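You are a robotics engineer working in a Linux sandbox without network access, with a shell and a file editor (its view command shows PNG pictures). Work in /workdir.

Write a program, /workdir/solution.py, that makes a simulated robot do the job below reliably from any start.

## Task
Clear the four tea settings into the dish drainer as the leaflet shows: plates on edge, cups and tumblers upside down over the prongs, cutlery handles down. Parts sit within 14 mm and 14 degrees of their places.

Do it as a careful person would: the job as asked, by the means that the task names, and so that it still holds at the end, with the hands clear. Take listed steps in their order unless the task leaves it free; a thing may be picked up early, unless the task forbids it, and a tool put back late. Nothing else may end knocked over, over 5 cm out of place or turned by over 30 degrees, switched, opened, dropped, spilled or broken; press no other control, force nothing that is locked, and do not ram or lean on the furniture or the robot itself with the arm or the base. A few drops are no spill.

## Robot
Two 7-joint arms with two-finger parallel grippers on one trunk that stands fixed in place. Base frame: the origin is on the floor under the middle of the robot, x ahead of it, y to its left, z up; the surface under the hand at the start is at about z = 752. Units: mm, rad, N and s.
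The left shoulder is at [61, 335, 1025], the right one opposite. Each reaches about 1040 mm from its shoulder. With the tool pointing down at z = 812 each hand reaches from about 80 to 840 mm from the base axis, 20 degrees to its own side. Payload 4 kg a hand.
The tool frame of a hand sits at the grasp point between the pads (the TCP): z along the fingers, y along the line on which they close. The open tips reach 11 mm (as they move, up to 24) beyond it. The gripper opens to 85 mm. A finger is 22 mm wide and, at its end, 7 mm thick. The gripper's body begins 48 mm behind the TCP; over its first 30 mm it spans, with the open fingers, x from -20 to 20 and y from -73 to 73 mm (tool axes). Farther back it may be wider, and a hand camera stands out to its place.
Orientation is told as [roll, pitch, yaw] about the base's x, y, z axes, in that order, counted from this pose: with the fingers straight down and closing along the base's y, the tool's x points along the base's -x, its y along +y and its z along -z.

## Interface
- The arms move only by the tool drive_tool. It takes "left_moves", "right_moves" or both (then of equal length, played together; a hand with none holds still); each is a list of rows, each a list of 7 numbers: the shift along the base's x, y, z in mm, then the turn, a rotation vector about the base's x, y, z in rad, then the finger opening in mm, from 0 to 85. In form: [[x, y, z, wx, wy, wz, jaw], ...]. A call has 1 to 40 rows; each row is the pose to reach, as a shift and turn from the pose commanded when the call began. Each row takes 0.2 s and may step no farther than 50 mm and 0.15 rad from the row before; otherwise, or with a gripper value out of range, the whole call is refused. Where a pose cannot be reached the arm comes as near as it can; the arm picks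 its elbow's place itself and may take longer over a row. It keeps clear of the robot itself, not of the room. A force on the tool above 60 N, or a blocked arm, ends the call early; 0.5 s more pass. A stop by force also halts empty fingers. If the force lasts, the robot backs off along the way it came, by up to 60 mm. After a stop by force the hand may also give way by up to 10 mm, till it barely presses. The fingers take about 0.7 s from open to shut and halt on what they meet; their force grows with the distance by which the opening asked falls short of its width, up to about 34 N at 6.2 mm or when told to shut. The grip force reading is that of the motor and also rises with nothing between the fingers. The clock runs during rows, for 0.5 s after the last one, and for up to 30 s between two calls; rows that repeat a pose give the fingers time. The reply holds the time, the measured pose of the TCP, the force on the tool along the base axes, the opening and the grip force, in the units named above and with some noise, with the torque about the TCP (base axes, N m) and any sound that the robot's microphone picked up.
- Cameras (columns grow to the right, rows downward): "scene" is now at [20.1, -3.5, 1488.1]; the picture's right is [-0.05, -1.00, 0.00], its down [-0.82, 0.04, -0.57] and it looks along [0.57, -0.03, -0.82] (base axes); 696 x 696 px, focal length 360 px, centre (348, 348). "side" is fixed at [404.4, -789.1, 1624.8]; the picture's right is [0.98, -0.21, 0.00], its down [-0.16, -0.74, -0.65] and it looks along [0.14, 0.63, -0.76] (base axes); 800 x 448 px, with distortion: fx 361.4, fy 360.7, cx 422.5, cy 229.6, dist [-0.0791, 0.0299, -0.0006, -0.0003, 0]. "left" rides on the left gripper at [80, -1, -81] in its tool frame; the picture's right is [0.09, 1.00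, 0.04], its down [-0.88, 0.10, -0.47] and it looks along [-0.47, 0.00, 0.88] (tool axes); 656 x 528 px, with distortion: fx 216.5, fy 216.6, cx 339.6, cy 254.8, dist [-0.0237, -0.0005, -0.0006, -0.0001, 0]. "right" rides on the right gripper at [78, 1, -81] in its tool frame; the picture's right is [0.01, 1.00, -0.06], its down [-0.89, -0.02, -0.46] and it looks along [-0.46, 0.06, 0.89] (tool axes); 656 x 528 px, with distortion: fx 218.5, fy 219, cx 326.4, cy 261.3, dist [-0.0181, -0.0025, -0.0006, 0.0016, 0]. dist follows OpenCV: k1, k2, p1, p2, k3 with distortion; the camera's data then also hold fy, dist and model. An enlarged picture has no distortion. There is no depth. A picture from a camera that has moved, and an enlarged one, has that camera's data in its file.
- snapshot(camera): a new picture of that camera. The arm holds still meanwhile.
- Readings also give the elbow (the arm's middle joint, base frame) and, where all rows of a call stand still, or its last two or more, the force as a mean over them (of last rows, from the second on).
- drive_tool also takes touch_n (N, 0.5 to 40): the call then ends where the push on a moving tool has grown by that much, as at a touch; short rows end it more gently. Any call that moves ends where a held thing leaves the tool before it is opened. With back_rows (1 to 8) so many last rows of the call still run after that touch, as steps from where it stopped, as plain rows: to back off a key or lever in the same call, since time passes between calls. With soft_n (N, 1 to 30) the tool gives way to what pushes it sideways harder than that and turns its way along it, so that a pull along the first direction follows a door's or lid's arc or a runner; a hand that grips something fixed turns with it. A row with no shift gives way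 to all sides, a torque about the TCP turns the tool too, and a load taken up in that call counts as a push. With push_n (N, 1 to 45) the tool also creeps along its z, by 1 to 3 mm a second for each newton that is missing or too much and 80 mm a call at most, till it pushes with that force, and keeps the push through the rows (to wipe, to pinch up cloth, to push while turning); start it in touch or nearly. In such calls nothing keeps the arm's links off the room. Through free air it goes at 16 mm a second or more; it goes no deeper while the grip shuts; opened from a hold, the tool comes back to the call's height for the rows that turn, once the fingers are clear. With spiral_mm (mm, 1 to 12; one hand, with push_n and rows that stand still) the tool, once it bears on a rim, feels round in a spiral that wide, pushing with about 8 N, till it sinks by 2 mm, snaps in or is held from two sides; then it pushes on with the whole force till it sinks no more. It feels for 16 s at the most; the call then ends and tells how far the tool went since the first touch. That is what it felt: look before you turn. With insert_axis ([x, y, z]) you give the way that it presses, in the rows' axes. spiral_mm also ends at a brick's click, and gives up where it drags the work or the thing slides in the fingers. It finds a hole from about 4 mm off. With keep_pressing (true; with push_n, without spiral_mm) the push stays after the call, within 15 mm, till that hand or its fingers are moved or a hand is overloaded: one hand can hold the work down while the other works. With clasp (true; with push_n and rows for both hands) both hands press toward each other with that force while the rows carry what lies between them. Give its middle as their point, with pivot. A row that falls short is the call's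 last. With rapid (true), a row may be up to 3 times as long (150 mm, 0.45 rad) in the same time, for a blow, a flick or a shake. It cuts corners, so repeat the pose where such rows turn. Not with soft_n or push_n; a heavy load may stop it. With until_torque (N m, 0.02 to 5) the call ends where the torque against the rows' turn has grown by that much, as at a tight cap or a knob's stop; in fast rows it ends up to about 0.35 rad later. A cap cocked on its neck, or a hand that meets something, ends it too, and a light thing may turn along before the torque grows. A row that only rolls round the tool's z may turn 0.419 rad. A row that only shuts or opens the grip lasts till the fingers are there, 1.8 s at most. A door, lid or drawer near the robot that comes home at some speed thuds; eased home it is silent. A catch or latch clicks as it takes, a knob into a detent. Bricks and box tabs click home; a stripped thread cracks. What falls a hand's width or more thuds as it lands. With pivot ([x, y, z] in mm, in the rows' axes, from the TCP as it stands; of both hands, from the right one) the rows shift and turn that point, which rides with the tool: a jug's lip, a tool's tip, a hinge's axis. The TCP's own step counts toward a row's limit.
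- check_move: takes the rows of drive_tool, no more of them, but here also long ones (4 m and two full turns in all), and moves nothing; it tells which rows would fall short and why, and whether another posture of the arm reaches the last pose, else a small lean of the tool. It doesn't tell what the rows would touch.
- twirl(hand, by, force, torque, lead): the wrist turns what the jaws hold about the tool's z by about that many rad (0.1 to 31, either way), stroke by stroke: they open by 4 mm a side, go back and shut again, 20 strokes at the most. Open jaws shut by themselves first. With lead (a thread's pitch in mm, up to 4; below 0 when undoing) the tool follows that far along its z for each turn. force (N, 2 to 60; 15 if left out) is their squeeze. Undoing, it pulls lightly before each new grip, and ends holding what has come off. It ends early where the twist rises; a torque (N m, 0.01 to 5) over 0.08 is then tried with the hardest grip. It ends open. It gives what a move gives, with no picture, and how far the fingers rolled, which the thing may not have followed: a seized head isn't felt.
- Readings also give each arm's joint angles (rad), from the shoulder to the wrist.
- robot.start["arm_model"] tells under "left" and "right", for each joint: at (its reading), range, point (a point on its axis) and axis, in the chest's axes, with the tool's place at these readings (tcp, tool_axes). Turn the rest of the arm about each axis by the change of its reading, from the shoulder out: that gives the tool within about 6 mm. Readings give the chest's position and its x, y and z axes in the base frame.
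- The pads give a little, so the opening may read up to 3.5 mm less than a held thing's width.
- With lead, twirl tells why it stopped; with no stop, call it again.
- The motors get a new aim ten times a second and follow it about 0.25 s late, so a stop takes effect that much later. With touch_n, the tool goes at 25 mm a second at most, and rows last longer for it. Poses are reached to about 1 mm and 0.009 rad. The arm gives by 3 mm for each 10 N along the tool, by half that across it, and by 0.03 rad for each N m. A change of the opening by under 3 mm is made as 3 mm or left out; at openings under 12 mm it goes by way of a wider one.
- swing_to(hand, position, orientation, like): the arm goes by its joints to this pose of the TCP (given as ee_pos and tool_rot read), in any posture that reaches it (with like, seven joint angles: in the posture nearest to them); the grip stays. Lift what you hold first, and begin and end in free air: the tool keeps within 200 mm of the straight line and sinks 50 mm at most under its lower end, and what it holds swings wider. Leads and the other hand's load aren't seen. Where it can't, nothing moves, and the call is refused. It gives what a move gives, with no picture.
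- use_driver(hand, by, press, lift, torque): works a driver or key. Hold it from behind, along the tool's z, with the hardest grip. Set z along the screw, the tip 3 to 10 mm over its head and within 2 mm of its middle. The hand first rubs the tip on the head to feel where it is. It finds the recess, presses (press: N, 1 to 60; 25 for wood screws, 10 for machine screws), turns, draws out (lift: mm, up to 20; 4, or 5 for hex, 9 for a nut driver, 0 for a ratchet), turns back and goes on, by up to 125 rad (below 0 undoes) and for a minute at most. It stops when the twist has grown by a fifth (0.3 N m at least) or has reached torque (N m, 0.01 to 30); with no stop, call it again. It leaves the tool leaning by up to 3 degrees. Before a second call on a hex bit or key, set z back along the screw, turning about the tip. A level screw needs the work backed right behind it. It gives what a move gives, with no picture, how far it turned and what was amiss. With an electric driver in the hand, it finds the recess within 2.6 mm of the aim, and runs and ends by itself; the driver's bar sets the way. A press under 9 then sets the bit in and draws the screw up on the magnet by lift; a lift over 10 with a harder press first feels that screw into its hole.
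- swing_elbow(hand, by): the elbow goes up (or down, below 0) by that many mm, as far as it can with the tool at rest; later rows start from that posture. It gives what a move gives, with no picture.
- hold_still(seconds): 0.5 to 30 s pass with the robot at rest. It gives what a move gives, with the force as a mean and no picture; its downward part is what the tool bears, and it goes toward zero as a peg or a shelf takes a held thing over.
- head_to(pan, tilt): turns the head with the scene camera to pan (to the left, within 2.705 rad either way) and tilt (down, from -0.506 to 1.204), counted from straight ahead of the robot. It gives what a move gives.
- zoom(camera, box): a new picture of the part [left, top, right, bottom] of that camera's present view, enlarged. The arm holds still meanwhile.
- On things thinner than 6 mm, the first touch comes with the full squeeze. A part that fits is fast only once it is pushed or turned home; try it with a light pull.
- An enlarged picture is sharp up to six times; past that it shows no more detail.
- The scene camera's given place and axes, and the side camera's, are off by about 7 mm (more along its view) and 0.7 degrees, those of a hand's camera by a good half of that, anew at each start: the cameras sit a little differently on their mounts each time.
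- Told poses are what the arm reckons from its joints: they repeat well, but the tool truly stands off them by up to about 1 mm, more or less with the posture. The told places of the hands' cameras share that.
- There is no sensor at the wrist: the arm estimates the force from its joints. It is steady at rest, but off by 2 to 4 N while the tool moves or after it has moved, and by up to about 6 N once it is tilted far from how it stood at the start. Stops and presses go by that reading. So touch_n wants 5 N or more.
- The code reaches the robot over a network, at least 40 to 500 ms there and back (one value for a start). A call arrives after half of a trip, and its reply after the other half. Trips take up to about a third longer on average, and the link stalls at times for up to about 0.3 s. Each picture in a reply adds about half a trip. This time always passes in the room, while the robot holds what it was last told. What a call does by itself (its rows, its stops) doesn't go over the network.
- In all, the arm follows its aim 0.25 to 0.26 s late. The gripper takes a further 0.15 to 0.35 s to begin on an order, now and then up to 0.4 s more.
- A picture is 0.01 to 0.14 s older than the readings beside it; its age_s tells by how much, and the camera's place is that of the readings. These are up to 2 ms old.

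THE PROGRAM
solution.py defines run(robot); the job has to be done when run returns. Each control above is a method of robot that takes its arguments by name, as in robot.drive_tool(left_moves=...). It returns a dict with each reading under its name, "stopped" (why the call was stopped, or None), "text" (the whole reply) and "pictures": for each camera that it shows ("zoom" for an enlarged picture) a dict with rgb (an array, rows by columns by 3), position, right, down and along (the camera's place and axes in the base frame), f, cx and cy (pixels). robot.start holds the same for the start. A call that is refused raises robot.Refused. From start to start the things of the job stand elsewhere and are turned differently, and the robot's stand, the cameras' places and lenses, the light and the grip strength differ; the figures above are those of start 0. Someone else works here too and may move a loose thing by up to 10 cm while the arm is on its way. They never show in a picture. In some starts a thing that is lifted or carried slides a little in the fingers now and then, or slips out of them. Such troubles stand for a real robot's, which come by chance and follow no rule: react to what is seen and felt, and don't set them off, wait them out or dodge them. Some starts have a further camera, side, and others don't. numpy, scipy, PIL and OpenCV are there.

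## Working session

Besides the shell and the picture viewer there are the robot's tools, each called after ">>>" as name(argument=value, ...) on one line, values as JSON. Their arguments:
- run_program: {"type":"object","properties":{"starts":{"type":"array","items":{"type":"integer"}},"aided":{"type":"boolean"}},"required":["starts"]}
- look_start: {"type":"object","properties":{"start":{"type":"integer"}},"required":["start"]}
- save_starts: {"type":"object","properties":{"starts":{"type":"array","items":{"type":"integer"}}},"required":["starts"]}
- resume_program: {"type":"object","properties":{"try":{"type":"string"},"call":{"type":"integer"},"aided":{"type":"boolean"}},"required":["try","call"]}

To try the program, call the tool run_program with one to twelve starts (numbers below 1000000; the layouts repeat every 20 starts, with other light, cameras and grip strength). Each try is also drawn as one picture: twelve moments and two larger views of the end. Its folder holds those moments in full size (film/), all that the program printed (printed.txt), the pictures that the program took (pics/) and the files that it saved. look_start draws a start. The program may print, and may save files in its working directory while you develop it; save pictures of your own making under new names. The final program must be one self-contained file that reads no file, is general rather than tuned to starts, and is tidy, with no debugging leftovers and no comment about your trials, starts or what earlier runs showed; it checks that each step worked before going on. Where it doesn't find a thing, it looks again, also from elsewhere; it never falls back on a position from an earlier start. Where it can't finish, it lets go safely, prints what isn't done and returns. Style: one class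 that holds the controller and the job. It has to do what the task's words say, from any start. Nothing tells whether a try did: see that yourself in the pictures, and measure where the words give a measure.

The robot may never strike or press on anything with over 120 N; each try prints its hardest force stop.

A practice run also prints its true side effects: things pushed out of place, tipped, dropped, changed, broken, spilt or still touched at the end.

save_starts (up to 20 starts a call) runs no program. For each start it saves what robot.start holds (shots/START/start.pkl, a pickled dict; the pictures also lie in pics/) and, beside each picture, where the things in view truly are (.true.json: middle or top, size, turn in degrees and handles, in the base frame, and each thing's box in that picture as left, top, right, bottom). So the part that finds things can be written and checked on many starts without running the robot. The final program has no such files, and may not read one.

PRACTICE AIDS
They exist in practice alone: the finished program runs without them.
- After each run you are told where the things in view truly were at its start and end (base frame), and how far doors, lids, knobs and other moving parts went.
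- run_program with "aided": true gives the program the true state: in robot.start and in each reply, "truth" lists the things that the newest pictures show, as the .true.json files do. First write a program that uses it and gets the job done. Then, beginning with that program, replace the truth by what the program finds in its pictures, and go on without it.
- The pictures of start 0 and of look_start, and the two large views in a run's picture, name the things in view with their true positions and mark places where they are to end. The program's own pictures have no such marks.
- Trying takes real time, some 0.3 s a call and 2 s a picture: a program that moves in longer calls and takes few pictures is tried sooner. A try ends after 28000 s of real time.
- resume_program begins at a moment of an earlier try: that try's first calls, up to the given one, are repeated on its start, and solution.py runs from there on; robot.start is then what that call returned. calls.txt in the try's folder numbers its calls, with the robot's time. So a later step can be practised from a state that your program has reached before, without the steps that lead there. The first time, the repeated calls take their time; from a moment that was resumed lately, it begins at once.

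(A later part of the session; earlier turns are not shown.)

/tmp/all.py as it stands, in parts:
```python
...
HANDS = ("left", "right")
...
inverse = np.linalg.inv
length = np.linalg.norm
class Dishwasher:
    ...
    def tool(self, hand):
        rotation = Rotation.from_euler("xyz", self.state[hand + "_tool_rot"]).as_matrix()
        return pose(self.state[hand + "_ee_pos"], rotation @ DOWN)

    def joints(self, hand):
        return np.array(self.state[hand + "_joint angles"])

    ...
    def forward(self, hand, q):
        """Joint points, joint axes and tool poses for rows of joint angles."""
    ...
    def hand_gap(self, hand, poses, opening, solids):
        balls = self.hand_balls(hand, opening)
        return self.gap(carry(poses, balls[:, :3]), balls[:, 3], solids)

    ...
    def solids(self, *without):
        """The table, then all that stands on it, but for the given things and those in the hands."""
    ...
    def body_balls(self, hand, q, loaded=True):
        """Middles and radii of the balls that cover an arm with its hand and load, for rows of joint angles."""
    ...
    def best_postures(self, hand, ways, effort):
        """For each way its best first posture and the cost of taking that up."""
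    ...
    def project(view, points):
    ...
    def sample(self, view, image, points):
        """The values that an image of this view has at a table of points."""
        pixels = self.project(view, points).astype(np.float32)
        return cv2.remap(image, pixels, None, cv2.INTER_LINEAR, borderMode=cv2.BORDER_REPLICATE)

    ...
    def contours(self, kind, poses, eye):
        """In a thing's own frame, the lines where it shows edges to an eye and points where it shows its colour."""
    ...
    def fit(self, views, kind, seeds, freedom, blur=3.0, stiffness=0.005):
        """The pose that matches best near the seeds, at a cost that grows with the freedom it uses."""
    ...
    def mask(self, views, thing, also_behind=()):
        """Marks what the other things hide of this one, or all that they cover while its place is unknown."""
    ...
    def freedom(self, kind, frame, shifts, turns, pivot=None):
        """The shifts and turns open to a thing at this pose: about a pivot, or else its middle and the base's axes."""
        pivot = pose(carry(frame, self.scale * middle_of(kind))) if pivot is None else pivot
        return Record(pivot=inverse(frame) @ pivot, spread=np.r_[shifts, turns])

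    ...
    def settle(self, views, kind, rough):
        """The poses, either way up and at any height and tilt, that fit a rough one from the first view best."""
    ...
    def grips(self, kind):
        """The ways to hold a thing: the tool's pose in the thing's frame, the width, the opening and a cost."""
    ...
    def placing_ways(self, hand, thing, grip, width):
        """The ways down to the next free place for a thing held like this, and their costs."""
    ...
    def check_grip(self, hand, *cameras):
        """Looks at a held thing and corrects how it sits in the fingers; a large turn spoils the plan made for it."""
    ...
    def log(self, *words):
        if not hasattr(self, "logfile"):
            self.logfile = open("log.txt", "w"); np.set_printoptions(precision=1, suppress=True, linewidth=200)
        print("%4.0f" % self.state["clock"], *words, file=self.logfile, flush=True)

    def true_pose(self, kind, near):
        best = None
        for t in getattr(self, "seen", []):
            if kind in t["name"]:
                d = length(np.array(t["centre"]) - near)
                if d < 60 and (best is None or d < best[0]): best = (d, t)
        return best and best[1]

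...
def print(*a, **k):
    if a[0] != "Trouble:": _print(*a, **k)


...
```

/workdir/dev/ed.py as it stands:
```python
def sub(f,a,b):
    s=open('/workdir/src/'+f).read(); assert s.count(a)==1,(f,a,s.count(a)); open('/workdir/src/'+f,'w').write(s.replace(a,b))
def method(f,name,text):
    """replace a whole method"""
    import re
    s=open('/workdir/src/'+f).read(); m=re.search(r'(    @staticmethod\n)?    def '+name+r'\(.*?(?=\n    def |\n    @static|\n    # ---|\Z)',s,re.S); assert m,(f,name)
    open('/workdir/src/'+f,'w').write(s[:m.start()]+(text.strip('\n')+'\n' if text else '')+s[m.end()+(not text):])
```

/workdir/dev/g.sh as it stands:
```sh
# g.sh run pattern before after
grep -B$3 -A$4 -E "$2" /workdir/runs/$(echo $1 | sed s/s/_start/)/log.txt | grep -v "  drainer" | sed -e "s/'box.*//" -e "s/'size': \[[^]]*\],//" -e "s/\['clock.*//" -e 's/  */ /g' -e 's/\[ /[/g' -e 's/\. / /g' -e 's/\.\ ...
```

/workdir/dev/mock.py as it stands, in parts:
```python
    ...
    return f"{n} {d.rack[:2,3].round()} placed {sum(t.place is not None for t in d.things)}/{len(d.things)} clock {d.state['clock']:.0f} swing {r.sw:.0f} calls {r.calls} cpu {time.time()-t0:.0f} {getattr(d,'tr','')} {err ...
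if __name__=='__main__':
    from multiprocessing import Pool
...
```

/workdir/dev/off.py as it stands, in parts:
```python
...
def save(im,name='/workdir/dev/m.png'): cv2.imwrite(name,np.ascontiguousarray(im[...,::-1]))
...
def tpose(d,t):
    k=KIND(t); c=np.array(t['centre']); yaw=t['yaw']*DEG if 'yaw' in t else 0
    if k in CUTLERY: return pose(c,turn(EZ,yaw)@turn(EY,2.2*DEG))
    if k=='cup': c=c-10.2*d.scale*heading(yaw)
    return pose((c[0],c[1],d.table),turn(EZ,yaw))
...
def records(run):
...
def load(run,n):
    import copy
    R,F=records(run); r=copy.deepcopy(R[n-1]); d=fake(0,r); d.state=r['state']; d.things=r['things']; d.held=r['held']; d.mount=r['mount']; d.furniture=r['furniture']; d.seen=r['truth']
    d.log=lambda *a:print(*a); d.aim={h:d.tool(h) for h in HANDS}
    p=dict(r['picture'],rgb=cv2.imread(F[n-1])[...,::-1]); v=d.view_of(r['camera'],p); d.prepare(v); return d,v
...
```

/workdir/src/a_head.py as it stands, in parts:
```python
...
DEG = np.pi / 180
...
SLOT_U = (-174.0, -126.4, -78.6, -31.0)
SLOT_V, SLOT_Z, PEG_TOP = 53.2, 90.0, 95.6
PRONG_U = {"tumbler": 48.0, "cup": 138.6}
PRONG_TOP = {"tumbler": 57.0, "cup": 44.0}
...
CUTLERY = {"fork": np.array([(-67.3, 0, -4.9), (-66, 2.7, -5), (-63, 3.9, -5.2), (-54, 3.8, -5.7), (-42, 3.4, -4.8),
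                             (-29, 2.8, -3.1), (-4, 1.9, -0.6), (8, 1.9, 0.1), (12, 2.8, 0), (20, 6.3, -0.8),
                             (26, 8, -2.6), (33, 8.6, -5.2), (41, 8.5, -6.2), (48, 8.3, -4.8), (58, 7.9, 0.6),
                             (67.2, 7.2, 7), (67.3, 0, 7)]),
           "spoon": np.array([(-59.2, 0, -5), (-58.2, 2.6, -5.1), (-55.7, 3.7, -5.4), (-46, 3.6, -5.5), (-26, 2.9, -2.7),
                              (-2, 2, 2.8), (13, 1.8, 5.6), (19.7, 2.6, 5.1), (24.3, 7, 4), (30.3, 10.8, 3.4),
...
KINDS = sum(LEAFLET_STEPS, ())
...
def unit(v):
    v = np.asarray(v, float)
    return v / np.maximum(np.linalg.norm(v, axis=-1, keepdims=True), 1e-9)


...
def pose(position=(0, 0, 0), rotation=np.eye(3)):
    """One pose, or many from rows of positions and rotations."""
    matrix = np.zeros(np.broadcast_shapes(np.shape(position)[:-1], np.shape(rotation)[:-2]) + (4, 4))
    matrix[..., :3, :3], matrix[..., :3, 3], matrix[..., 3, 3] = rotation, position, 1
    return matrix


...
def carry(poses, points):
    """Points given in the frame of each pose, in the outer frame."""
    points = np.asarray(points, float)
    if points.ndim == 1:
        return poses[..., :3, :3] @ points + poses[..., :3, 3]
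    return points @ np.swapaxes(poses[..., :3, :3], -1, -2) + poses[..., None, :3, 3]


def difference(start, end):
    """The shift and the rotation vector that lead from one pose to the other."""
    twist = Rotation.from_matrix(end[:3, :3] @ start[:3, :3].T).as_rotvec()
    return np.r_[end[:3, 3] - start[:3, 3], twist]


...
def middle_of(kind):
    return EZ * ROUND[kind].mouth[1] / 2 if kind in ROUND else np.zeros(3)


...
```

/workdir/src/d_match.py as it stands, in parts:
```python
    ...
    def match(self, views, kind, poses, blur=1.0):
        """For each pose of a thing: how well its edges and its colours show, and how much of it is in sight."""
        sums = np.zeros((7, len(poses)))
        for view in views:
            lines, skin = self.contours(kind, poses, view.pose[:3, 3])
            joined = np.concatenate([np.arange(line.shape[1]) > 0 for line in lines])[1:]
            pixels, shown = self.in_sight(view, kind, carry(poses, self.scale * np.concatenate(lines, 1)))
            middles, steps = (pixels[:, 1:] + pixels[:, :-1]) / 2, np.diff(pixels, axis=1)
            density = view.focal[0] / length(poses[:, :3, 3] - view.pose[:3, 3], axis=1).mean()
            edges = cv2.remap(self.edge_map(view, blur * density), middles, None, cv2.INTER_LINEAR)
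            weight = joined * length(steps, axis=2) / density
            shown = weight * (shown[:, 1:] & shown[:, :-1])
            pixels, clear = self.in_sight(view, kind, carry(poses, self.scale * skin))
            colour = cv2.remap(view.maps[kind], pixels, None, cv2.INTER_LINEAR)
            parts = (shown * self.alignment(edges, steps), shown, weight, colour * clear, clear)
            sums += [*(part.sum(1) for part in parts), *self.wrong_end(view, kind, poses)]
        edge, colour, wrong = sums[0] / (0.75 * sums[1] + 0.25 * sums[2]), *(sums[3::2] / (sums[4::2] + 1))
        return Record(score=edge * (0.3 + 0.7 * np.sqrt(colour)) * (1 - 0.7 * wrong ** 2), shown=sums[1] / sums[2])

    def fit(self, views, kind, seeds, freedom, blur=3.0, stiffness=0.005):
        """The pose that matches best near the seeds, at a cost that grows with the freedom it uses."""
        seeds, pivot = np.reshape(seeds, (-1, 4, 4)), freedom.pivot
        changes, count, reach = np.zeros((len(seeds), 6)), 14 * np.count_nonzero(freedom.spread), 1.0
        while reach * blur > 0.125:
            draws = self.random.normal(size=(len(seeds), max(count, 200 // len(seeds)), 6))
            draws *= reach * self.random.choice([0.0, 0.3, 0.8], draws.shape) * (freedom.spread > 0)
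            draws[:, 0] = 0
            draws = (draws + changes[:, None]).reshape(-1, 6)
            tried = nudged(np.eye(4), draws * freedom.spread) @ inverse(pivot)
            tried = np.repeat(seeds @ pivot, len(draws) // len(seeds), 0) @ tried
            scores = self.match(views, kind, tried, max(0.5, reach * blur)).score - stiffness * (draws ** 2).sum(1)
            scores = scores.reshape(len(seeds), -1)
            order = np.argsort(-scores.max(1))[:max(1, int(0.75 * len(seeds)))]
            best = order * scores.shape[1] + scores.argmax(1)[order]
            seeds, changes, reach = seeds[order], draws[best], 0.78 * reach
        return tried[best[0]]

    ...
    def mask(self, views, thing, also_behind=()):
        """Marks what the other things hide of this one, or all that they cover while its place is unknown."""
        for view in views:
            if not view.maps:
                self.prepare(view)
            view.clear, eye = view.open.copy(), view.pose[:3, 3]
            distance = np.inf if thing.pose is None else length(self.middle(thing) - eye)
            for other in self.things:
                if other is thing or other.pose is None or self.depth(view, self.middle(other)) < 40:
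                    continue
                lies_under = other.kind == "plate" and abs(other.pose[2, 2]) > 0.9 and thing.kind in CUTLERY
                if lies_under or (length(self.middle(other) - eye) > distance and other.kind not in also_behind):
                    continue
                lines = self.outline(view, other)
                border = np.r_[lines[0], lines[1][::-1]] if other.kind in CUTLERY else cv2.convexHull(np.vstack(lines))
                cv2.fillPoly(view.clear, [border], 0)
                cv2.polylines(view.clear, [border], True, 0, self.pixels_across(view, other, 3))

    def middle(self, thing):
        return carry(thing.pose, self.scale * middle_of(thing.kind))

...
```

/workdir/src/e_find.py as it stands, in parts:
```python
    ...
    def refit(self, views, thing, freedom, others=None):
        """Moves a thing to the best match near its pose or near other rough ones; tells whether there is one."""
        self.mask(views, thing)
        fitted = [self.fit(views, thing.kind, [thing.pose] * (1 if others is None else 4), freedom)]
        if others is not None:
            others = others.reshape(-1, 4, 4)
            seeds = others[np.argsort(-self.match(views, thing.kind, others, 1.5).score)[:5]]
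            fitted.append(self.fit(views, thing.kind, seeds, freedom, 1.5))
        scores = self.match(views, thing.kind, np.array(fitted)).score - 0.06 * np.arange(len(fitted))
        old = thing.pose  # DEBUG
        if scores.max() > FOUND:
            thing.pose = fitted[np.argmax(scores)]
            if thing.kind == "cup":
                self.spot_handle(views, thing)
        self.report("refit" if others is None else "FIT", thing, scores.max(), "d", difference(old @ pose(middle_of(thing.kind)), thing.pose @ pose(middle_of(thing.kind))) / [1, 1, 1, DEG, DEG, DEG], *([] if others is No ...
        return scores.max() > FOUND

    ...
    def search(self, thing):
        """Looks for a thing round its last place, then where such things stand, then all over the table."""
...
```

```bash
cd /workdir
cd dev; python3 -W ignore - <<'E'
from off import *
d,v=load('020_start47',192); 
R,F=records('020_start47'); d,v=load('020_start47',193); t=d.held['right']; print(t.kind,[ (x.place) for x in d.things if x.kind=='cup'])
import collections
C=collections.Counter(); out=[]
for g in d.grips('cup'):
    if g.style=='foot' and g.jaw>g.width+15:
        ways,costs=d.placing_ways('left',t,inverse(g.tool),g.width); gap=d.hand_gap('left',ways[:,2],g.width+9,d.solids(t))[0]
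        q,c=d.best_postures('left',ways,0.0); q2,c2=d.best_postures('left',ways[:,1:],0.0)
        if np.isfinite(c2[0]): out.append((gap,ways[0,2,:3,2].round(2),ways[0,2,:3,0].round(2),c[0],c2[0],q2[0]))
for o in sorted(out,key=lambda o:-o[0])[:8]: print('%.1f'%o[0],*o[1:3],'%.1f %.1f'%o[3:5],o[5])
d,v=load('020_start46',188)
for q in ([1.1,0.9,0.1,1,-0.1,0.7,0],[1.1,0.9,0.4,1.1,-0.3,1,0.1]):
    p,_,T=d.forward('left',np.array([q])); print(p[0,[0,1,3,5]].round().tolist(),T[0,:3,3])
p,_,T=d.forward('right',d.joints('right')[None]); print(p[0,[0,1,3,5]].round().tolist(),T[0,:3,3]); print(d.arm['left'].low,d.arm['left'].high)
E
grep -m1 -A1 "1020    short" ../runs/020_start46/log.txt | cut -c1-700; grep -A14 "1022 ===== cup 3" ../runs/020_start46/log.txt | cut -c1-330;  sh g.sh 020s62 "631 TROUBLE" 4 3 330
```

```text
cup [2, None, 3, 0]
1.2 [ 0.34 -0.37 -0.87] [ 0.59 -0.64  0.5 ] 0.0 0.0 [ 0.49  1.09 -0.51  0.89  0.52  0.73 -0.1 ]
1.2 [ 0.34 -0.37 -0.87] [-0.59  0.64 -0.5 ] 0.4 0.2 [ 0.8   1.05  0.34  0.91 -0.55  0.74 -2.69]
0.6 [ 0.34 -0.37 -0.87] [ 0.59 -0.64  0.5 ] 0.0 0.0 [ 0.48  1.08 -0.51  0.9   0.52  0.73 -0.1 ]
0.6 [ 0.34 -0.37 -0.87] [-0.59  0.64 -0.5 ] 0.4 0.2 [ 0.8   1.03  0.34  0.92 -0.55  0.74 -2.69]
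-3.0 [ 0.48 -0.52 -0.71] [ 0.48 -0.52  0.71] 0.1 0.0 [ 0.24  1.14 -0.91  1.28  1.53  0.48 -0.86]
-3.0 [ 0.48 -0.52 -0.71] [-0.48  0.52 -0.71] 0.1 0.0 [ 0.24  1.14 -0.91  1.28  1.53  0.48  2.29]
-4.1 [ 0.23 -0.44 -0.87] [ 0.4  -0.77  0.5 ] 0.0 0.0 [ 0.36  1.21 -0.87  0.79  0.71  0.87  0.19]
-4.1 [ 0.23 -0.44 -0.87] [-0.4   0.77 -0.5 ] 0.0 0.0 [ 0.57  1.08 -0.11  0.81 -0.2   0.79 -2.55]
[[60.0, 330.0, 897.0], [65.0, 333.0, 1025.0], [215.0, 38.0, 1286.0], [367.0, -217.0, 1185.0]] [ 449.06 -355.15  920.19]
[[60.0, 330.0, 897.0], [65.0, 333.0, 1025.0], [215.0, 38.0, 1284.0], [431.0, -159.0, 1169.0]] [ 483.62 -193.92  865.9 ]
[[60.0, -330.0, 897.0], [55.0, -331.0, 1025.0], [154.0, -727.0, 1129.0], [412.0, -812.0, 970.0]] [ 440.75 -504.73  941.69]
1020    short: left None [-31.2 -59.3  -9.   -0.   -0.1  -0.1] [ 1.1  0.9  0.1  1.  -0.1  0.7 -0. ] ['clock: 1019.9', 'left hand out of reach, approached as far as the arm can: row 6 (row 6: the arm would meet the other arm; short by 27.0 mm and 0.052 rad)', "left joints allow a turn about the tool's z of: [0.0, -2.443]"]
1021    short: left None [-31.2 -59.3  -9.1  -0.   -0.1  -0.1] [ 1.1  0.9  0.1  1.  -0.1  0.7 -0. ] ['clock: 1020.8', 'left hand out of reach, approached as far as the arm can: row 1 (row 1: the arm would meet the other arm; short by 42.0 mm and 0.07 rad)', "left joints allow a turn about the tool's z of: [0.0, -2.443]"]
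1022 ===== cup 3
1022 TROUBLE a cup can't be passed to the other hand
1022 put down left cup
1025    short: right None [ -1.2   4.8 -38.4   0.1   0.1   0.2] [-1.1  0.3 -1.4  1.8  0.4  1.3 -1.9] ['clock: 1025.1', 'right hand out of reach, approached as far as the arm can: row 9 (row 9: the arm would meet the other arm; short by 18.0 mm and 0.087 rad)', "right joints allow a turn about the tool's z of: [0.524, 0.0]"]
1026    short: right None [ -1.2   4.8 -38.1   0.1   0.1   0.2] [-1.1  0.3 -1.4  1.8  0.4  1.3 -1.9] ['clock: 1026.0', 'right hand out of reach, approached as far as the arm can: row 1 (row 1: the arm would meet the other arm; short by 19.0 mm and 0.087 rad)', "right joints allow a turn about the tool's z of: [0.524, 0.0]"]
1027    short: right None [ -1.2   4.8 -38.1   0.1   0.1   0.2] [-1.1  0.3 -1.4  1.8  0.4  1.3 -1.9] ['clock: 1026.8', 'right hand out of reach, approached as far as the arm can: row 1 (row 1: the arm would meet the other arm; short by 19.0 mm and 0.087 rad)', "right joints allow a turn about the tool's z of: [0.524, 0.0]"]
1028    short: right None [ -1.2   4.9 -38.1   0.1   0.1   0.2] [-1.1  0.3 -1.4  1.8  0.4  1.3 -1.9] ['clock: 1027.6', 'right hand out of reach, approached as far as the arm can: row 1 (row 1: the arm would meet the other arm; short by 19.0 mm and 0.087 rad)', "right joints allow a turn about the tool's z of: [0.524, 0.0]"]
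1028 TROUBLE the right arm finds no free way
1028 ===== cup 4
1028 TROUBLE a cup can't be passed to the other hand
1028 put down left cup
1029    short: right None [ -1.2   4.8 -38.    0.1   0.1   0.2] [-1.1  0.3 -1.4  1.8  0.4  1.3 -1.9] ['clock: 1028.7', 'right hand out of reach, approached as far as the arm can: row 1 (row 1: the arm would meet the other arm; short by 19.0 mm and 0.087 rad)', "right joints allow a turn about the tool's z of: [0.524, 0.0]"]
1030    short: right None [ -1.1   4.8 -38.    0.1   0.1   0.2] [-1.1  0.3 -1.4  1.8  0.4  1.3 -1.9] ['clock: 1029.5', 'right hand out of reach, approached as far as the arm can: row 1 (row 1: the arm would meet the other arm; short by 19.0 mm and 0.087 rad)', "right joints allow a turn about the tool's z of: [0.524, 0.0]"]
1030    short: right None [ -1.2   4.8 -38.    0.1   0.1   0.2] [-1.1  0.3 -1.4  1.8  0.4  1.3 -1.9] ['clock: 1030.3', 'right hand out of reach, approached as far as the arm can: row 1 (row 1: the arm would meet the other arm; short by 19.0 mm and 0.087 rad)', "right joints allow a turn about the tool's z of: [0.524, 0.0]"]
1031    short: right None [ -1.1   4.8 -38.    0.1   0.1   0.2] [-1.1  0.3 -1.4  1.8  0.4  1.3 -1.9] ['clock: 1031.1', 'right hand out of reach, approached as far as the arm can: row 1 (row 1: the arm would meet the other arm; short by 19.0 mm and 0.087 rad)', "right joints allow a turn about the tool's z of: [0.524, 0.0]"]
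 627 short: left None [-32.7 -95.3 -1.9 0.2 -0.3 -0.3] [1.4 1 -0.2 1.3 1.6 1.4 2.1] 
 628 short: left None [-32.8 -94.2 -1.9 0.2 -0.3 -0.3] [1.4 1 -0.2 1.3 1.6 1.4 2.1] 
 629 short: left None [-32.8 -94.3 -1.8 0.2 -0.3 -0.3] [1.4 1 -0.2 1.3 1.6 1.4 2.1] 
 631 short: left None [-32.8 -94.3 -1.8 0.2 -0.3 -0.3] [1.4 1 -0.2 1.3 1.6 1.4 2.1] 
 631 TROUBLE the left arm finds no free way
 631 ===== fork 1
 631 meet cost 1.9 [321 -31 190] [-1.1 1.2 -0.5 1.6 -0.9 1.5 -2.2] [1.4 1.2 -0.1 1.3 2 1.4 2.2]
 648 short: left None [0.1 -55.1 -6.3 0 -0.1 -0.1] [1.4 1.1 -0.2 1.4 1.8 1.4 2.2] Traceback (most recent call last):
  File "<stdin>", line 15, in <module>
  File "/tmp/all.py", line 1737, in print
    if a[0] != "Trouble:": _print(*a, **k)
       ^^^^^^^^^^^^^^^^^^
ValueError: The truth value of an array with more than one element is ambiguous. Use a.any() or a.all()
```

```bash
cd /workdir; sed -i 's/if a\[0\] != "Trouble:"/if not a or str(a[0]) != "Trouble:"/' dev/debug.py; grep -h "out of reach" runs/01[89]_*/log.txt runs/020_*/log.txt | sed -E 's/^ *[0-9]+ +short: ([a-z]+) [^[]*\[[^]]*\] (\[[^]]*\]).*\(row [0-9]+: ([^;]*);.*/\1 \2 \3/' | sed 's/  */ /g' | sort | uniq -c | cut -c1-150; grep -h "short:" runs/019_*/log.txt runs/020_*/log.txt | grep -v "out of reach\|changed by as much\|left the tool" | cut -c1-260 | sed 's/  */ /g'; sh dev/g.sh 020s62 "631 TROUBLE" 5 0 130 | head -1;  sh dev/g.sh 020s62 "1075 TROUBLE" 5 6 170; sh dev/g.sh 020s45 "571 TROUBLE" 5 4 170
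```

```text
      2 left [ 0.1 0.9 0.3 1.8 -1.6 1.8 -3.1] joint 7 at its end (1 is at the shoulder)
      4 left [ 0.9 1.3 -0.6 0.4 1.1 0.7 -0.8] the arm would meet the other arm
      4 left [ 1.1 0.9 0.1 1. -0.1 0.7 -0. ] the arm would meet the other arm
      4 left [ 1.4 1. -0.2 1.3 1.6 1.4 2.1] the arm would meet the other arm
      1 left [ 1.4 1.1 -0.2 1.4 1.8 1.4 2.2] the arm would meet the other arm
      4 right [-1.1 0.3 -1.4 1.8 0.4 1.3 -1.4] the arm would meet the other arm
      8 right [-1.1 0.3 -1.4 1.8 0.4 1.3 -1.9] the arm would meet the other arm
      4 right [-1.1 0.3 -1.4 1.8 0.4 1.4 -1. ] the arm would meet the other arm
      2 right [-1.1 0.4 -1.4 1.8 0.4 1.3 -0.9] the arm would meet the other arm
      2 right [-1.1 0.4 -1.5 1.7 0.5 1.4 -1.1] the arm would meet the other arm
      6 right [-1.1 0.4 -1.5 1.7 0.5 1.4 -1.2] the arm would meet the other arm
      1 right [-1.1 0.4 -1.5 1.7 0.5 1.4 -1.4] the arm would meet the other arm
      1 right [-1.1 0.4 -1.5 1.8 0.4 1.3 -0.9] the arm would meet the other arm
      2 right [-1.1 0.4 -1.5 1.8 0.5 1.4 -1.1] the arm would meet the other arm
      2 right [-1.1 0.4 -1.6 1.7 0.5 1.4 -1. ] the arm would meet the other arm
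      3 right [-1.1 0.4 -1.6 1.7 0.5 1.5 -0.9] the arm would meet the other arm
      7 right [-1.2 0.4 -1.6 1.7 0.5 1.4 -1.4] the arm would meet the other arm
      1 right [-1.2 0.4 -1.6 1.7 0.5 1.5 -1.3] the arm would meet the other arm
1604 short: right stopped in row 4 (right hand): the force on the tool passed its limit at 68 N (the readings are from after the stop); the commanded pose is now the measured one [ -4.4 5.2 -34.4 -0. 0. -0. ] [ 0.4 0.6 1.2 2.1 -0.8 1. -2.5] ['c
 841 short: right None [ 0.4 -1.1 -5.9 0. 0. -0. ] [ 0.1 1.1 -0.4 0.9 0.3 1.2 1.9] ['clock: 841.0', "right joints allow a turn about the tool's z of: [5.411, -1.396]"]
 845 short: right None [-0.6 1.4 6.3 -0. -0. -0. ] [ 0.1 1. -0.4 0.8 0.3 1.4 1.9] ['clock: 845.3', "right joints allow a turn about the tool's z of: [5.411, -1.222]"]
1115 short: left None [ 0.4 0.8 -6.6 -0. -0. -0. ] [ 0.8 1.2 0.2 0.6 -0.5 1.3 -1.4] ['clock: 1115.4', "left joints allow a turn about the tool's z of: [4.712, -1.745]"]
1119 short: left None [-0.9 -1. 6.3 -0. 0. -0. ] [ 0.8 1.2 0.2 0.6 -0.5 1.4 -1.4] ['clock: 1119.3', "left joints allow a turn about the tool's z of: [4.712, -1.745]"]
 777 short: left None [-1.5 1.2 -6.3 -0. 0. 0. ] [ 0.3 0.9 0.1 1.3 0.3 0.7 -2.6] ['clock: 777.4', "left joints allow a turn about the tool's z of: [6.109, -1.396]"]
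 781 short: left None [ 2. -0.1 7.3 0. -0. 0. ] [ 0.2 0.9 -0. 1. 0.3 1. -2.4] ['clock: 780.8', "left joints allow a turn about the tool's z of: [5.76, -1.222]"]
 891 short: left None [-1.1 -2.7 -6.8 -0. 0. -0. ] [-1. 1. -0.9 1.5 0.9 1.1 0.1] ['clock: 891.3', "left joints allow a turn about the tool's z of: [3.142, -4.712]"]
 897 short: left None [1.7 1.9 7.1 0. 0. 0. ] [-0.9 0.8 -0.7 1.5 0.5 1.1 -0.8] ['clock: 897.1', "left joints allow a turn about the tool's z of: [4.363, -3.316]"]
1272 short: right None [-1.1 -0.7 -5.9 0. -0. 0. ] [ 0.4 1.1 -0.3 0.9 0.2 1. 0.2] ['clock: 1271.5', "right joints allow a turn about the tool's z of: [3.665, -3.142]"]
1276 short: right None [0.3 0.6 6.3 0. 0. 0. ] [ 0.4 1. -0.3 0.9 0.2 1.1 0.2] ['clock: 1276.4', "right joints allow a turn about the tool's z of: [3.665, -3.142]"]
 612 meet cost 4.2 [321 -31 190] [-1.2 1.3 -0.8 1.5 -0.6 1.3 -2.4] [1.4 1.2 -0.1 1.3 2 1.4 2.2]
1065 v165 refit cup 0.82 [520 411 773] y-107 t0 | err [-0.7 -0.1 0.2] y-109 t0 d [-0.6 0.6 0 0 0 0 ]
1065 v165 refit cup 0.81 [445 431 773] y113 t0 | err [0.1 0.6 0.2] y111 t0 d [0.3 0.7 0 0 0 0 ]
1065 pick left mouth cost 0.0 z [0 0 -1] jaw 71 [-0.4 0.4 -0.2 1.9 0.1 0.9 0.8]
1069 v166 refit cup 0.79 [520 411 773] y-110 t0 | err [-0.7 0.2 0.2] y-109 t0 d [0.5 0.1 0 0 0 -2.5]
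1069 v166 refit cup 0.86 [445 430 773] y113 t0 | err [0 0.1 0.2] y111 t0 d [-0.1 -0.6 0 0 0 0 ]
1075 TROUBLE the fingers did not get round a cup
1075 ===== cup 1
1078 v167 refit cup 0.82 [520 411 773] y-110 t0 | err [-0.8 0.3 0.2] y-109 t0 d [-0.1 0.1 0 0 0 0 ]
1078 v167 refit cup 0.80 [446 430 773] y110 t0 | err [0.6 0.3 0.2] y111 t0 d [0.3 0.1 0 0 0 -2.5]
1078 pick left mouth cost 0.0 z [0 0 -1] jaw 71 [-0.4 0.4 -0.2 1.9 0.1 0.9 0.8]
1083 v168 refit cup 0.77 [520 411 773] y-110 t0 | err [-0.7 0.1 0.2] y-109 t0 d [0.1 -0.2 0 0 0 0 ]
1083 v168 refit cup 0.86 [445 430 773] y110 t0 | err [0.5 0.2 0.2] y111 t0 d [-0.2 -0.1 0 0 0 0 ]
 562 SEAT spoon 3 [-2.1 0.2 0.3] [0.7 -3.1 2.2]
 562 ===== plate 0
 566 v116 refit plate 0.71 [404 346 770] y0 t0 | err [1.6 -1 0 ] y-77 t0 d [0.9 -0.2 0 0 0 0 ]
 566 pick left rim cost 0.2 z [-0.5 0.1 -0.9] jaw 22 [0 0.8 -0.1 1.3 0.1 1.5 -1.5]
 570 v117 refit plate 0.38 [420 335 770] y0 t0 | err [-4.8 8 0 ] y-77 t0 d [16.5 -11 0 0 0 0 ]
 571 TROUBLE the fingers did not get round a plate
 571 ===== plate 1
 574 v118 refit plate 0.82 [426 326 770] y0 t0 | err [1.3 -0.6 0 ] y-77 t0 d [6.2 -8.6 0 0 0 0 ]
 574 pick left rim cost 0.5 z [-0.5 0.2 -0.9] jaw 22 [0.1 0.9 -0.1 1.2 0.2 1.6 -1.5]
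 577 v119 refit plate 0.84 [427 327 770] y0 t0 | err [2.5 -0.5 0 ] y-77 t0 d [1.2 0.1 0 0 0 0 ]
```

```bash
cd /workdir/dev; grep -l "0.9  1.3 -0.6  0.4" ../runs/0[12]*/log.txt; ls ../runs/020_start62; grep -n "62[67]\.[0-9]" ../runs/020_start62/calls.txt | head -3 | cut -c1-300; python3 -W ignore - <<'E'
from off import *
import re
def gaps(d,ql,qr):
    B=[d.body_balls(h,np.array([q]),False) for h,q in zip(HANDS,(ql,qr))]
    D=length(B[0][0][0][:,None]-B[1][0][0],axis=2)-B[0][1][:,None]-B[1][1]
    cls=lambda r:np.where(r<20,0,np.where(r<45,1,np.where(r<50,2,3)))
    return np.array([[D[cls(B[0][1])==a][:,cls(B[1][1])==b].min() for b in range(4)] for a in range(4)])
d,v=load('020_start46',188); qr=d.joints('right')
print('46',gaps(d,[1.1,0.9,0.1,1,-0.1,0.7,0],qr).round().tolist()); print('46b',gaps(d,[1.1,0.9,0.1,1,-0.1,0.7,0],[-1.1,.3,-1.4,1.8,.4,1.3,-1.9]).round().tolist())
print('62',gaps(d,[1.4,1,-.2,1.3,1.6,1.4,2.1],[-1.2,1.3,-.8,1.5,-.6,1.3,-2.4]).round().tolist())
print('62b',gaps(d,[1.4,1.1,-.2,1.4,1.8,1.4,2.2],[-1.1,1.2,-.5,1.6,-.9,1.5,-2.2]).round().tolist())
G=[]
for p in sorted(glob.glob('/workdir/runs/020_*/log.txt')):
    R,F=records(p.split('/')[-2])
    for r in R:
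        g=gaps(d,r['state']['left_joint angles'],r['state']['right_joint angles']); G.append(np.minimum(g,g.T))
G=np.unique(np.round(G),axis=0); print(np.sort(G,0)[:4].transpose(1,2,0).astype(int).tolist())
E
```

```text
../runs/020_start47/log.txt
calls.txt
film
film.png
log.txt
pics
printed.txt
solution.py
views.pkl
324:324 627.1 s drive_tool
827:827 1626.7 s drive_tool
828:828 1627.9 s drive_tool
46 [[102.0, 165.0, 248.0, 249.0], [98.0, 162.0, 241.0, 259.0], [181.0, 245.0, 323.0, 253.0], [289.0, 346.0, 415.0, 267.0]]
46b [[26.0, 86.0, 168.0, 270.0], [-17.0, -16.0, 67.0, 193.0], [4.0, -8.0, 24.0, 92.0], [80.0, 21.0, 20.0, 84.0]]
62 [[140.0, 136.0, 230.0, 207.0], [198.0, 161.0, 259.0, 134.0], [270.0, 215.0, 308.0, 51.0], [389.0, 320.0, 406.0, 43.0]]
62b [[116.0, 123.0, 211.0, 208.0], [179.0, 141.0, 239.0, 147.0], [257.0, 193.0, 289.0, 89.0], [379.0, 300.0, 390.0, 80.0]]
[[[41, 63, 64, 69], [40, 44, 45, 49], [92, 116, 116, 124], [164, 171, 171, 172]], [[40, 44, 45, 49], [73, 74, 82, 84], [91, 121, 122, 125], [81, 96, 113, 120]], [[92, 116, 116, 124], [91, 121, 122, 125], [122, 144, 144, 151], [99, 100, 101, 126]], [[164, 171, 171, 172], [81, 96, 113, 120], [99, 100, 101, 126], [95, 102, 111, 116]]]
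```

```bash
cd /workdir/dev
cat > hand.py <<'E'
# replay of in-hand fits: python3 hand.py KINDS STAGE 'VARIANT;VARIANT' (variants set attributes on the class)
from off import *
import re,copy,all as A
from multiprocessing import Pool
kinds,stage,variants=sys.argv[1].split(','),sys.argv[2],sys.argv[3].split(';')
def one(a):
    run,n,cnt=a; V=[load(run,k) for k in range(n-cnt+1,n+1)]; d=V[-1][0]; V=[v for _,v in V]; h=next(h for h in HANDS if d.held[h]); t=d.held[h]
    cen=lambda P:carry(P,d.scale*(middle_of(t.kind)+[10.2*(t.kind=='cup'),0,1.1*(t.kind=='plate')]))
    T=d.true_pose(t.kind,cen(t.pose)); keep=copy.deepcopy(vars(t)); d.drive=lambda *a,**k:True; out=[]
    if T and length(cen(t.pose)-T['centre'])>20: T=None
    def err(P):
        if not T: return np.full(4,np.nan)
        return np.r_[(cen(P)-T['centre'])@d.rack[:3,:3],np.arccos(np.clip(P[2,2],-1,1))/DEG-T.get('tilt',0)]
    out.append(np.r_[err(t.pose),0,0,0])
    for var in variants:
        exec(var,vars(A)); vars(t).update(copy.deepcopy(keep)); it=iter(V); d.look=lambda *a:next(it); d.random=np.random.default_rng(1); S=[]
        d.report=lambda w,th,s,*m:S.append(s)
        for v in V: v.maps={}
        try: d.check_grip(h,*[v.camera for v in V[:-1]])
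        except RuntimeError: pass
        dd=difference(keep['pose']@pose(middle_of(t.kind)),t.pose@pose(middle_of(t.kind))); out.append(np.r_[err(t.pose),S[-1],length(dd[:3]),length(dd[3:])/DEG])
    return t.kind,run[:3]+'s'+run.split('start')[1]+':%d'%n,np.array(out)
if __name__=='__main__':
    J=[]
    for p in sorted(glob.glob('/workdir/runs/%s/log.txt'%(sys.argv[4] if len(sys.argv)>4 else '0[12][90]_*'))):
        run=p.split('/')[-2]
        for l in open(p):
            if ' FIT ' in l and l.split()[3] in kinds:
                n=int(re.search(r'v(\d+)',l)[1]); r=records(run)[0][n-1]; cnt=len(l.split(']')[-1].split())-1
                if any(r['held'].values()) and cnt==(3 if stage=='meet' else 2): J.append((run,n,cnt))
    R=Pool(2).map(one,J,8); np.set_printoptions(precision=1)
    for k in kinds:
        Q=[r for r in R if r[0]==k and not abs(r[2][0,3])>60]; E=np.array([r[2] for r in Q])
        for i,var in enumerate(['prior']+variants):
            e=E[:,i,:4]-np.nanmedian(E[:,i,:4],0); print(k,len(Q),var,'| med',np.nanmedian(E[:,i,:4],0),'sd',np.nanstd(e,0),'score min %.2f'%E[:,i,4].min())
            lim=[3.5,3,2.3,4] if k in CUTLERY and stage=='over' else [5,5,5,8]
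            bad=np.flatnonzero((np.abs(e)>lim).any(1)|(E[:,i,5]>7)|(E[:,i,6]>7))
            if i: print('    ',len(bad),*[Q[b][1]+re.sub(r' +',' ',str(e[b] if np.isfinite(e[b,0]) else E[b,i,5:])) for b in bad[:7]])
E
python3 - <<'E'
from ed import *
sub('d_match.py','''            weight = joined * length(steps, axis=2) / density
''','''            weight = joined * length(steps, axis=2) / density
            if kind in CUTLERY:
                weight = weight * (1 + CROSS * np.abs(unit(np.diff(np.concatenate(lines, 1), axis=1))[..., 1]))
''')
sub('d_match.py','''            distance = np.inf if thing.pose is None else length(self.middle(thing) - eye)
''','''            distance = np.inf if thing.pose is None else length(self.middle(thing) - eye)
            for peg in carry(self.rack, self.scale * PEGS) if thing.kind in CUTLERY and PEGW else ():
                width = int(PEGW * view.focal[0] / length(peg[1] - eye)) + 1
                cv2.polylines(view.clear, [self.project(view, peg).astype(np.int32)], False, 0, width)
''')
sub('a_head.py','''PRONG_U =''','''PEGS = np.array([[(u + side, v, z) for z in (10, PEG_TOP)] for u in SLOT_U for side in (-13.4, 13.4) for v in (26.6, 80)])
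CROSS, PEGW, MARGIN, STIFF = 0, 0, 0.06, 0.005
PRONG_U =''')
sub('e_find.py','- 0.06 * np.arange','- MARGIN * np.arange')
sub('d_match.py','.score - stiffness *','.score - STIFF *')
E
export OMP_NUM_THREADS=1 OPENBLAS_NUM_THREADS=1; time python3 -W ignore hand.py fork,spoon over 'CROSS,PEGW,MARGIN=0,0,.06;CROSS,PEGW,MARGIN=3,0,.15;CROSS,PEGW,MARGIN=3,7,.15'
```

```text
fork 102 prior | med [1.3 0.7 0.9 0.2] sd [1.5 0.7 1.4 1.2] score min 0.00
fork 102 CROSS,PEGW,MARGIN=0,0,.06 | med [ 0.9  0.4  1.9 -0.5] sd [1.1 0.5 2.2 1.6] score min 0.41
     23 019s21:66[ 1.9 0.2 -5.1 -1.1] 019s21:76[ 0.9 -0.9 -5. -0. ] 019s21:86[ 1.1 0.4 -3.3 -2. ] 019s23:66[ 0.6 0.2 4.5 -4.4] 019s28:76[ 0.2 -0.6 2.3 0.7] 019s41:90[ 0.4 -0.4 2.4 -0.4] 019s42:66[-1.9 -0. 2.4 -2.1]
fork 102 CROSS,PEGW,MARGIN=3,0,.15 | med [ 1.   0.5  2.2 -0.8] sd [1.1 0.6 2.  1.3] score min 0.41
     17 019s21:66[ 1.7 -0. -5.1 -0.9] 019s21:86[ 0.9 0.2 -3.3 -2.5] 019s25:66[-0.5 -0.1 -3.3 -0.3] 019s25:76[ 0. -0.2 -2.3 0.6] 019s27:76[-1.2 0.1 -4.2 0.8] 019s27:86[-0.2 -0. 2.7 -2. ] 019s41:90[ 0.3 -0.4 3.3 -1.2]
fork 102 CROSS,PEGW,MARGIN=3,7,.15 | med [ 0.8  0.5  2.2 -0.9] sd [1.1 0.6 2.1 1.3] score min 0.38
     17 019s21:66[ 1.5 -0.2 -4.1 -0.7] 019s21:86[ 1.1 0.2 -3.4 -2.4] 019s23:66[ 2.4 0.2 3. -1.4] 019s24:66[ 0. 1. -2.8 1.8] 019s25:66[-0.7 -0.1 -3.9 0.1] 019s25:76[-0. -0.2 -3.3 1. ] 019s27:86[-0. -0. 2.6 -1.9]
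spoon 96 prior | med [ 1.2 -0.   0.2 -1.1] sd [1.3 0.6 1.1 0.7] score min 0.00
spoon 96 CROSS,PEGW,MARGIN=0,0,.06 | med [ 0.5  0.   0.2 -1.1] sd [0.9 0.7 1.1 0.9] score min 0.45
     4 019s25:36[-0. 0.9 -2.6 -0.2] 019s29:46[ 0.3 0.8 -2.4 -0.7] 020s46:36[-0. -1.1 2.8 -0.4] 020s61:46[-0.9 0.8 -2.8 0.2]
spoon 96 CROSS,PEGW,MARGIN=3,0,.15 | med [ 0.7  0.1  0.5 -1. ] sd [1.  0.7 1.  1.2] score min 0.41
     2 019s40:36[ 1.1 -0.8 -2.2 6.8] 019s40:46[ 0. 0.8 2.4 -1.9]
spoon 96 CROSS,PEGW,MARGIN=3,7,.15 | med [ 0.7  0.1  0.5 -1. ] sd [1.  0.7 1.  1.2] score min 0.41
     2 019s40:36[ 1.1 -0.8 -2.2 6.8] 019s40:46[ 0. 0.8 2.4 -1.9]
real	2m52.641s
user	5m13.554s
sys	0m12.219s
```

```bash
cd /workdir/dev; python3 -W ignore - <<'E'
from off import *
import all as A
A.CROSS=3
ims=[]
for run,n in (('019_start23',66),('019_start41',90),('019_start27',86),('020_start45',76),('019_start21',66)):
    V=[load(run,k) for k in (n-1,n)]; d=V[-1][0]; V=[v for _,v in V]; h=V[0].camera; t=d.held[h]; it=iter(V); d.look=lambda *a:next(it); d.drive=lambda *a,**k:True; d.nview=n
    d.check_grip(h,h)
    for v in V:
        p=d.project(v,carry(t.pose,[[-75,0,-5],[72 if v.camera==h else 35,0,0]])); c=p.mean(0); a=np.arctan2(*(p[1]-p[0])[::-1])/DEG+90; s=1000/length(p[1]-p[0])*.93
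        M=cv2.getRotationMatrix2D(tuple(c),a,s); M[:,2]+=np.array([90,500])-c
        im=cv2.warpAffine(np.clip(v.rgb*1.25,0,255).astype(np.uint8),M,(180,1000),flags=cv2.INTER_CUBIC)
        for l in d.contours('fork',t.pose[None],v.pose[:3,3])[0]:
            for q in d.project(v,carry(t.pose,d.scale*l[0]))@M[:,:2].T+M[:,2]: cv2.circle(im,q.astype(int).tolist(),2,(0,255,0),-1)
        ims.append(im)
save(np.hstack(ims))
E
```

```text
  v66 FIT fork 0.59 [545.  39. 895.] y-68 t88 | err [ 0.24 -3.19  4.27] y-48 t89  [-0.72  8.15 -0.32] d [-1.23 -1.08  1.46  1.81  0.81  0.34] 0 0.58 0.59
  v90 FIT fork 0.50 [467. 185. 892.] y-105 t88 | err [-0.23 -1.3   4.13] y-42 t89  [ 0.53 10.93 -0.66] d [-1.05 -0.47  3.42  1.98 -0.35  0.22] 0 0.49 0.49
  v86 FIT fork 0.53 [603. 121. 901.] y-87 t87 | err [ 0.35 -0.97  3.33] y-31 t90  [-0.13  9.14 -0.28] d [-0.28  0.91  1.49  2.82  0.06  0.01] 0 0.50 0.57
  v76 FIT fork 0.62 [482. 126. 908.] y-94 t88 | err [ 0.44 -1.49  4.08] y-40 t90  [ 0.1  10.92 -0.76] d [0.58 0.23 3.15 1.49 0.03 0.33] 0 0.65 0.53
  v66 FIT fork 0.57 [449.  56. 885.] y-83 t87 | err [ 0.13 -2.74 -2.68] y-24 t89  [-0.32  8.68 -0.25] d [-0.89 -0.33 -1.58  2.77  0.19  0.46] 0 0.59 0.53
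```

View /workdir/dev/m.png

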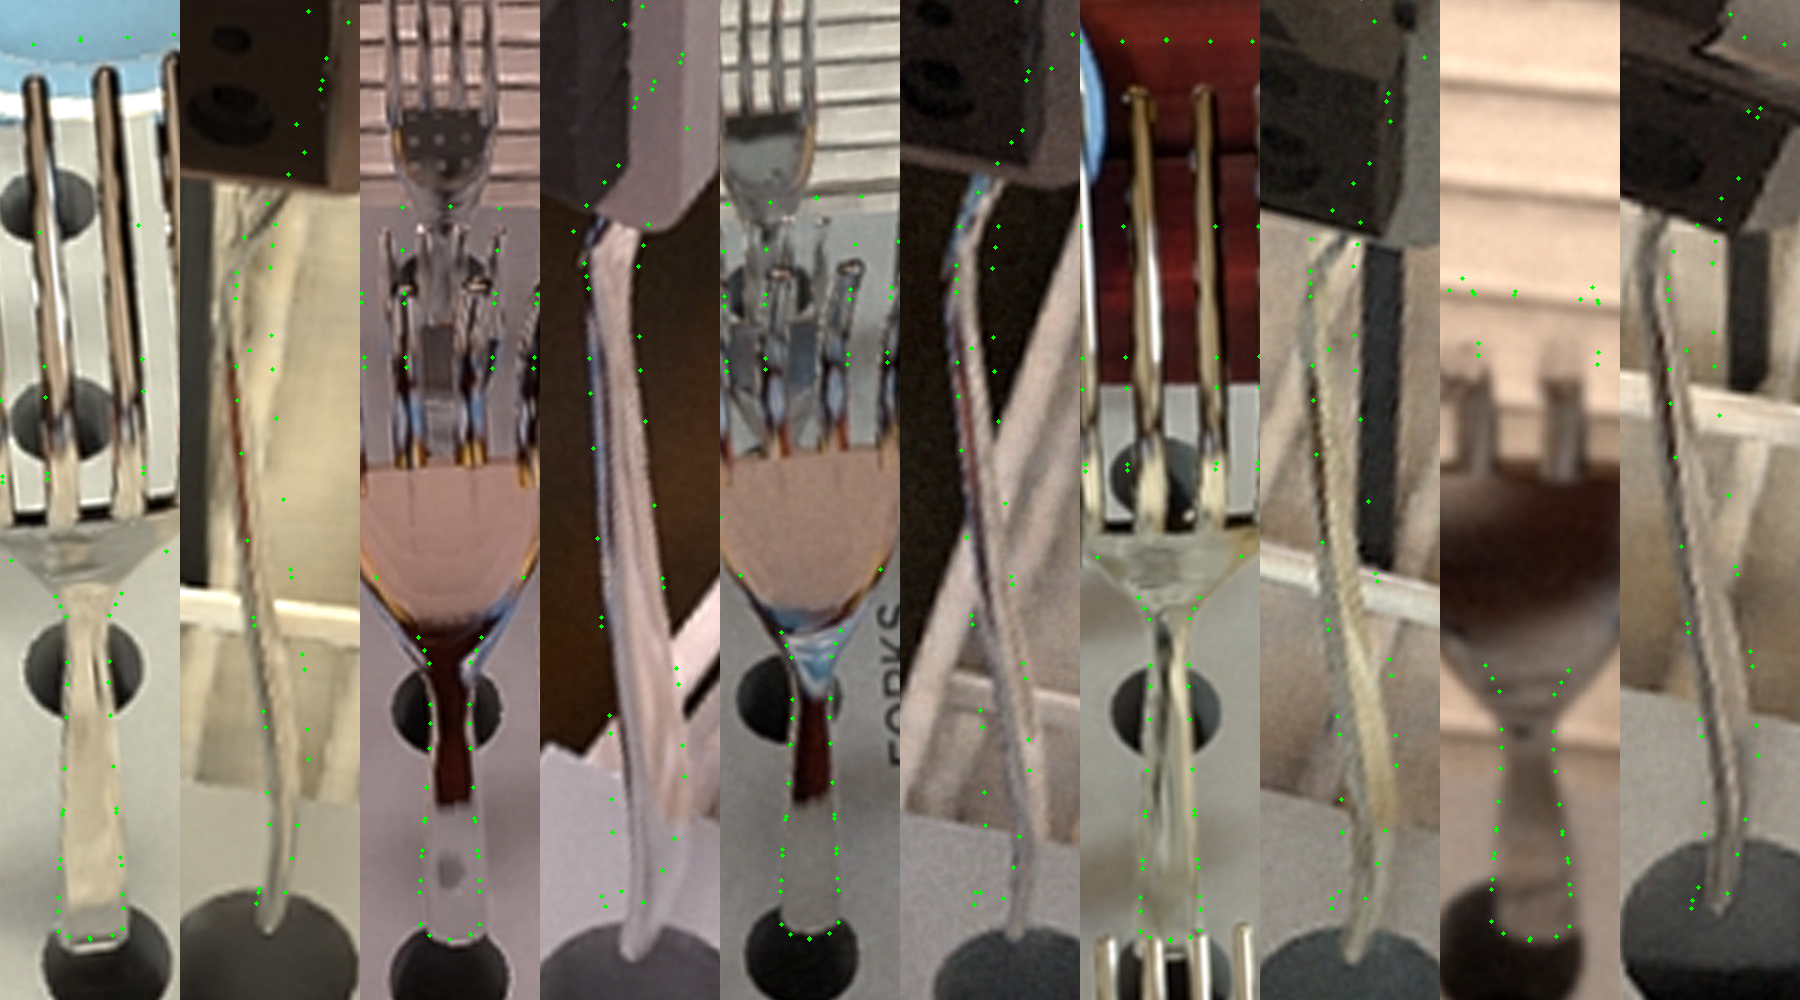

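```bash
cd /workdir/dev; python3 -W ignore - <<'E'
from off import *
import re
ims=[]
for kind in ('fork','spoon'):
  acc=[]
  for run in ('020_start45','020_start60','020_start63','020_start44'):
    L=open(f'../runs/{run}/log.txt').read().split('\n')
    for i,l in enumerate(L):
        if 'gripped' in l and f'refit {kind}' in L[i-1] and 'err' in L[i-1]:
            n=int(re.search(r'v(\d+)',L[i-1])[1]); d,v=load(run,n); tcp=d.tool(v.camera)[:3,3]
            t=min([t for t in d.things if t.kind==kind and t.pose is not None],key=lambda t:length(t.pose[:3,3]-tcp)); T=d.true_pose(kind,t.pose[:3,3])
            if T.get('tilt',0)>3: continue
            d,v=load(run,n-1); d.mask([v],t); P=tpose(d,T); P=d.fit([v],kind,P,d.freedom(kind,P,(0,2,0),(0,0,.02),P),1)
            x,y=np.meshgrid(np.arange(-72,72,.08),np.arange(-14,14,.08)); g=np.stack([x,y,np.interp(x,*CUTLERY[kind].T[::2])],-1)
            acc.append(d.sample(v,v.rgb,carry(P,d.scale*g)))
  print(len(acc))
  for im in (np.mean(acc,0),acc[0]):
    im=np.ascontiguousarray(np.clip(im*1.3,0,255).astype(np.uint8))
    for x in range(-70,71,5): cv2.line(im,(int((x+72)/.08),0),(int((x+72)/.08),12),(255,255,0)); cv2.putText(im,str(x),(int((x+72)/.08)-10,26),0,.45,(255,255,0))
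    for r in CUTLERY[kind]:
        for s in (1,-1): cv2.circle(im,(int((r[0]+72)/.08),int((s*r[1]+14)/.08)),2,(0,255,0),-1)
    ims.append(im)
save(np.vstack(ims[:3]))
E
```

```text
0Traceback (most recent call last):
  File "<stdin>", line 17, in <module>
IndexError: list index out of range
```

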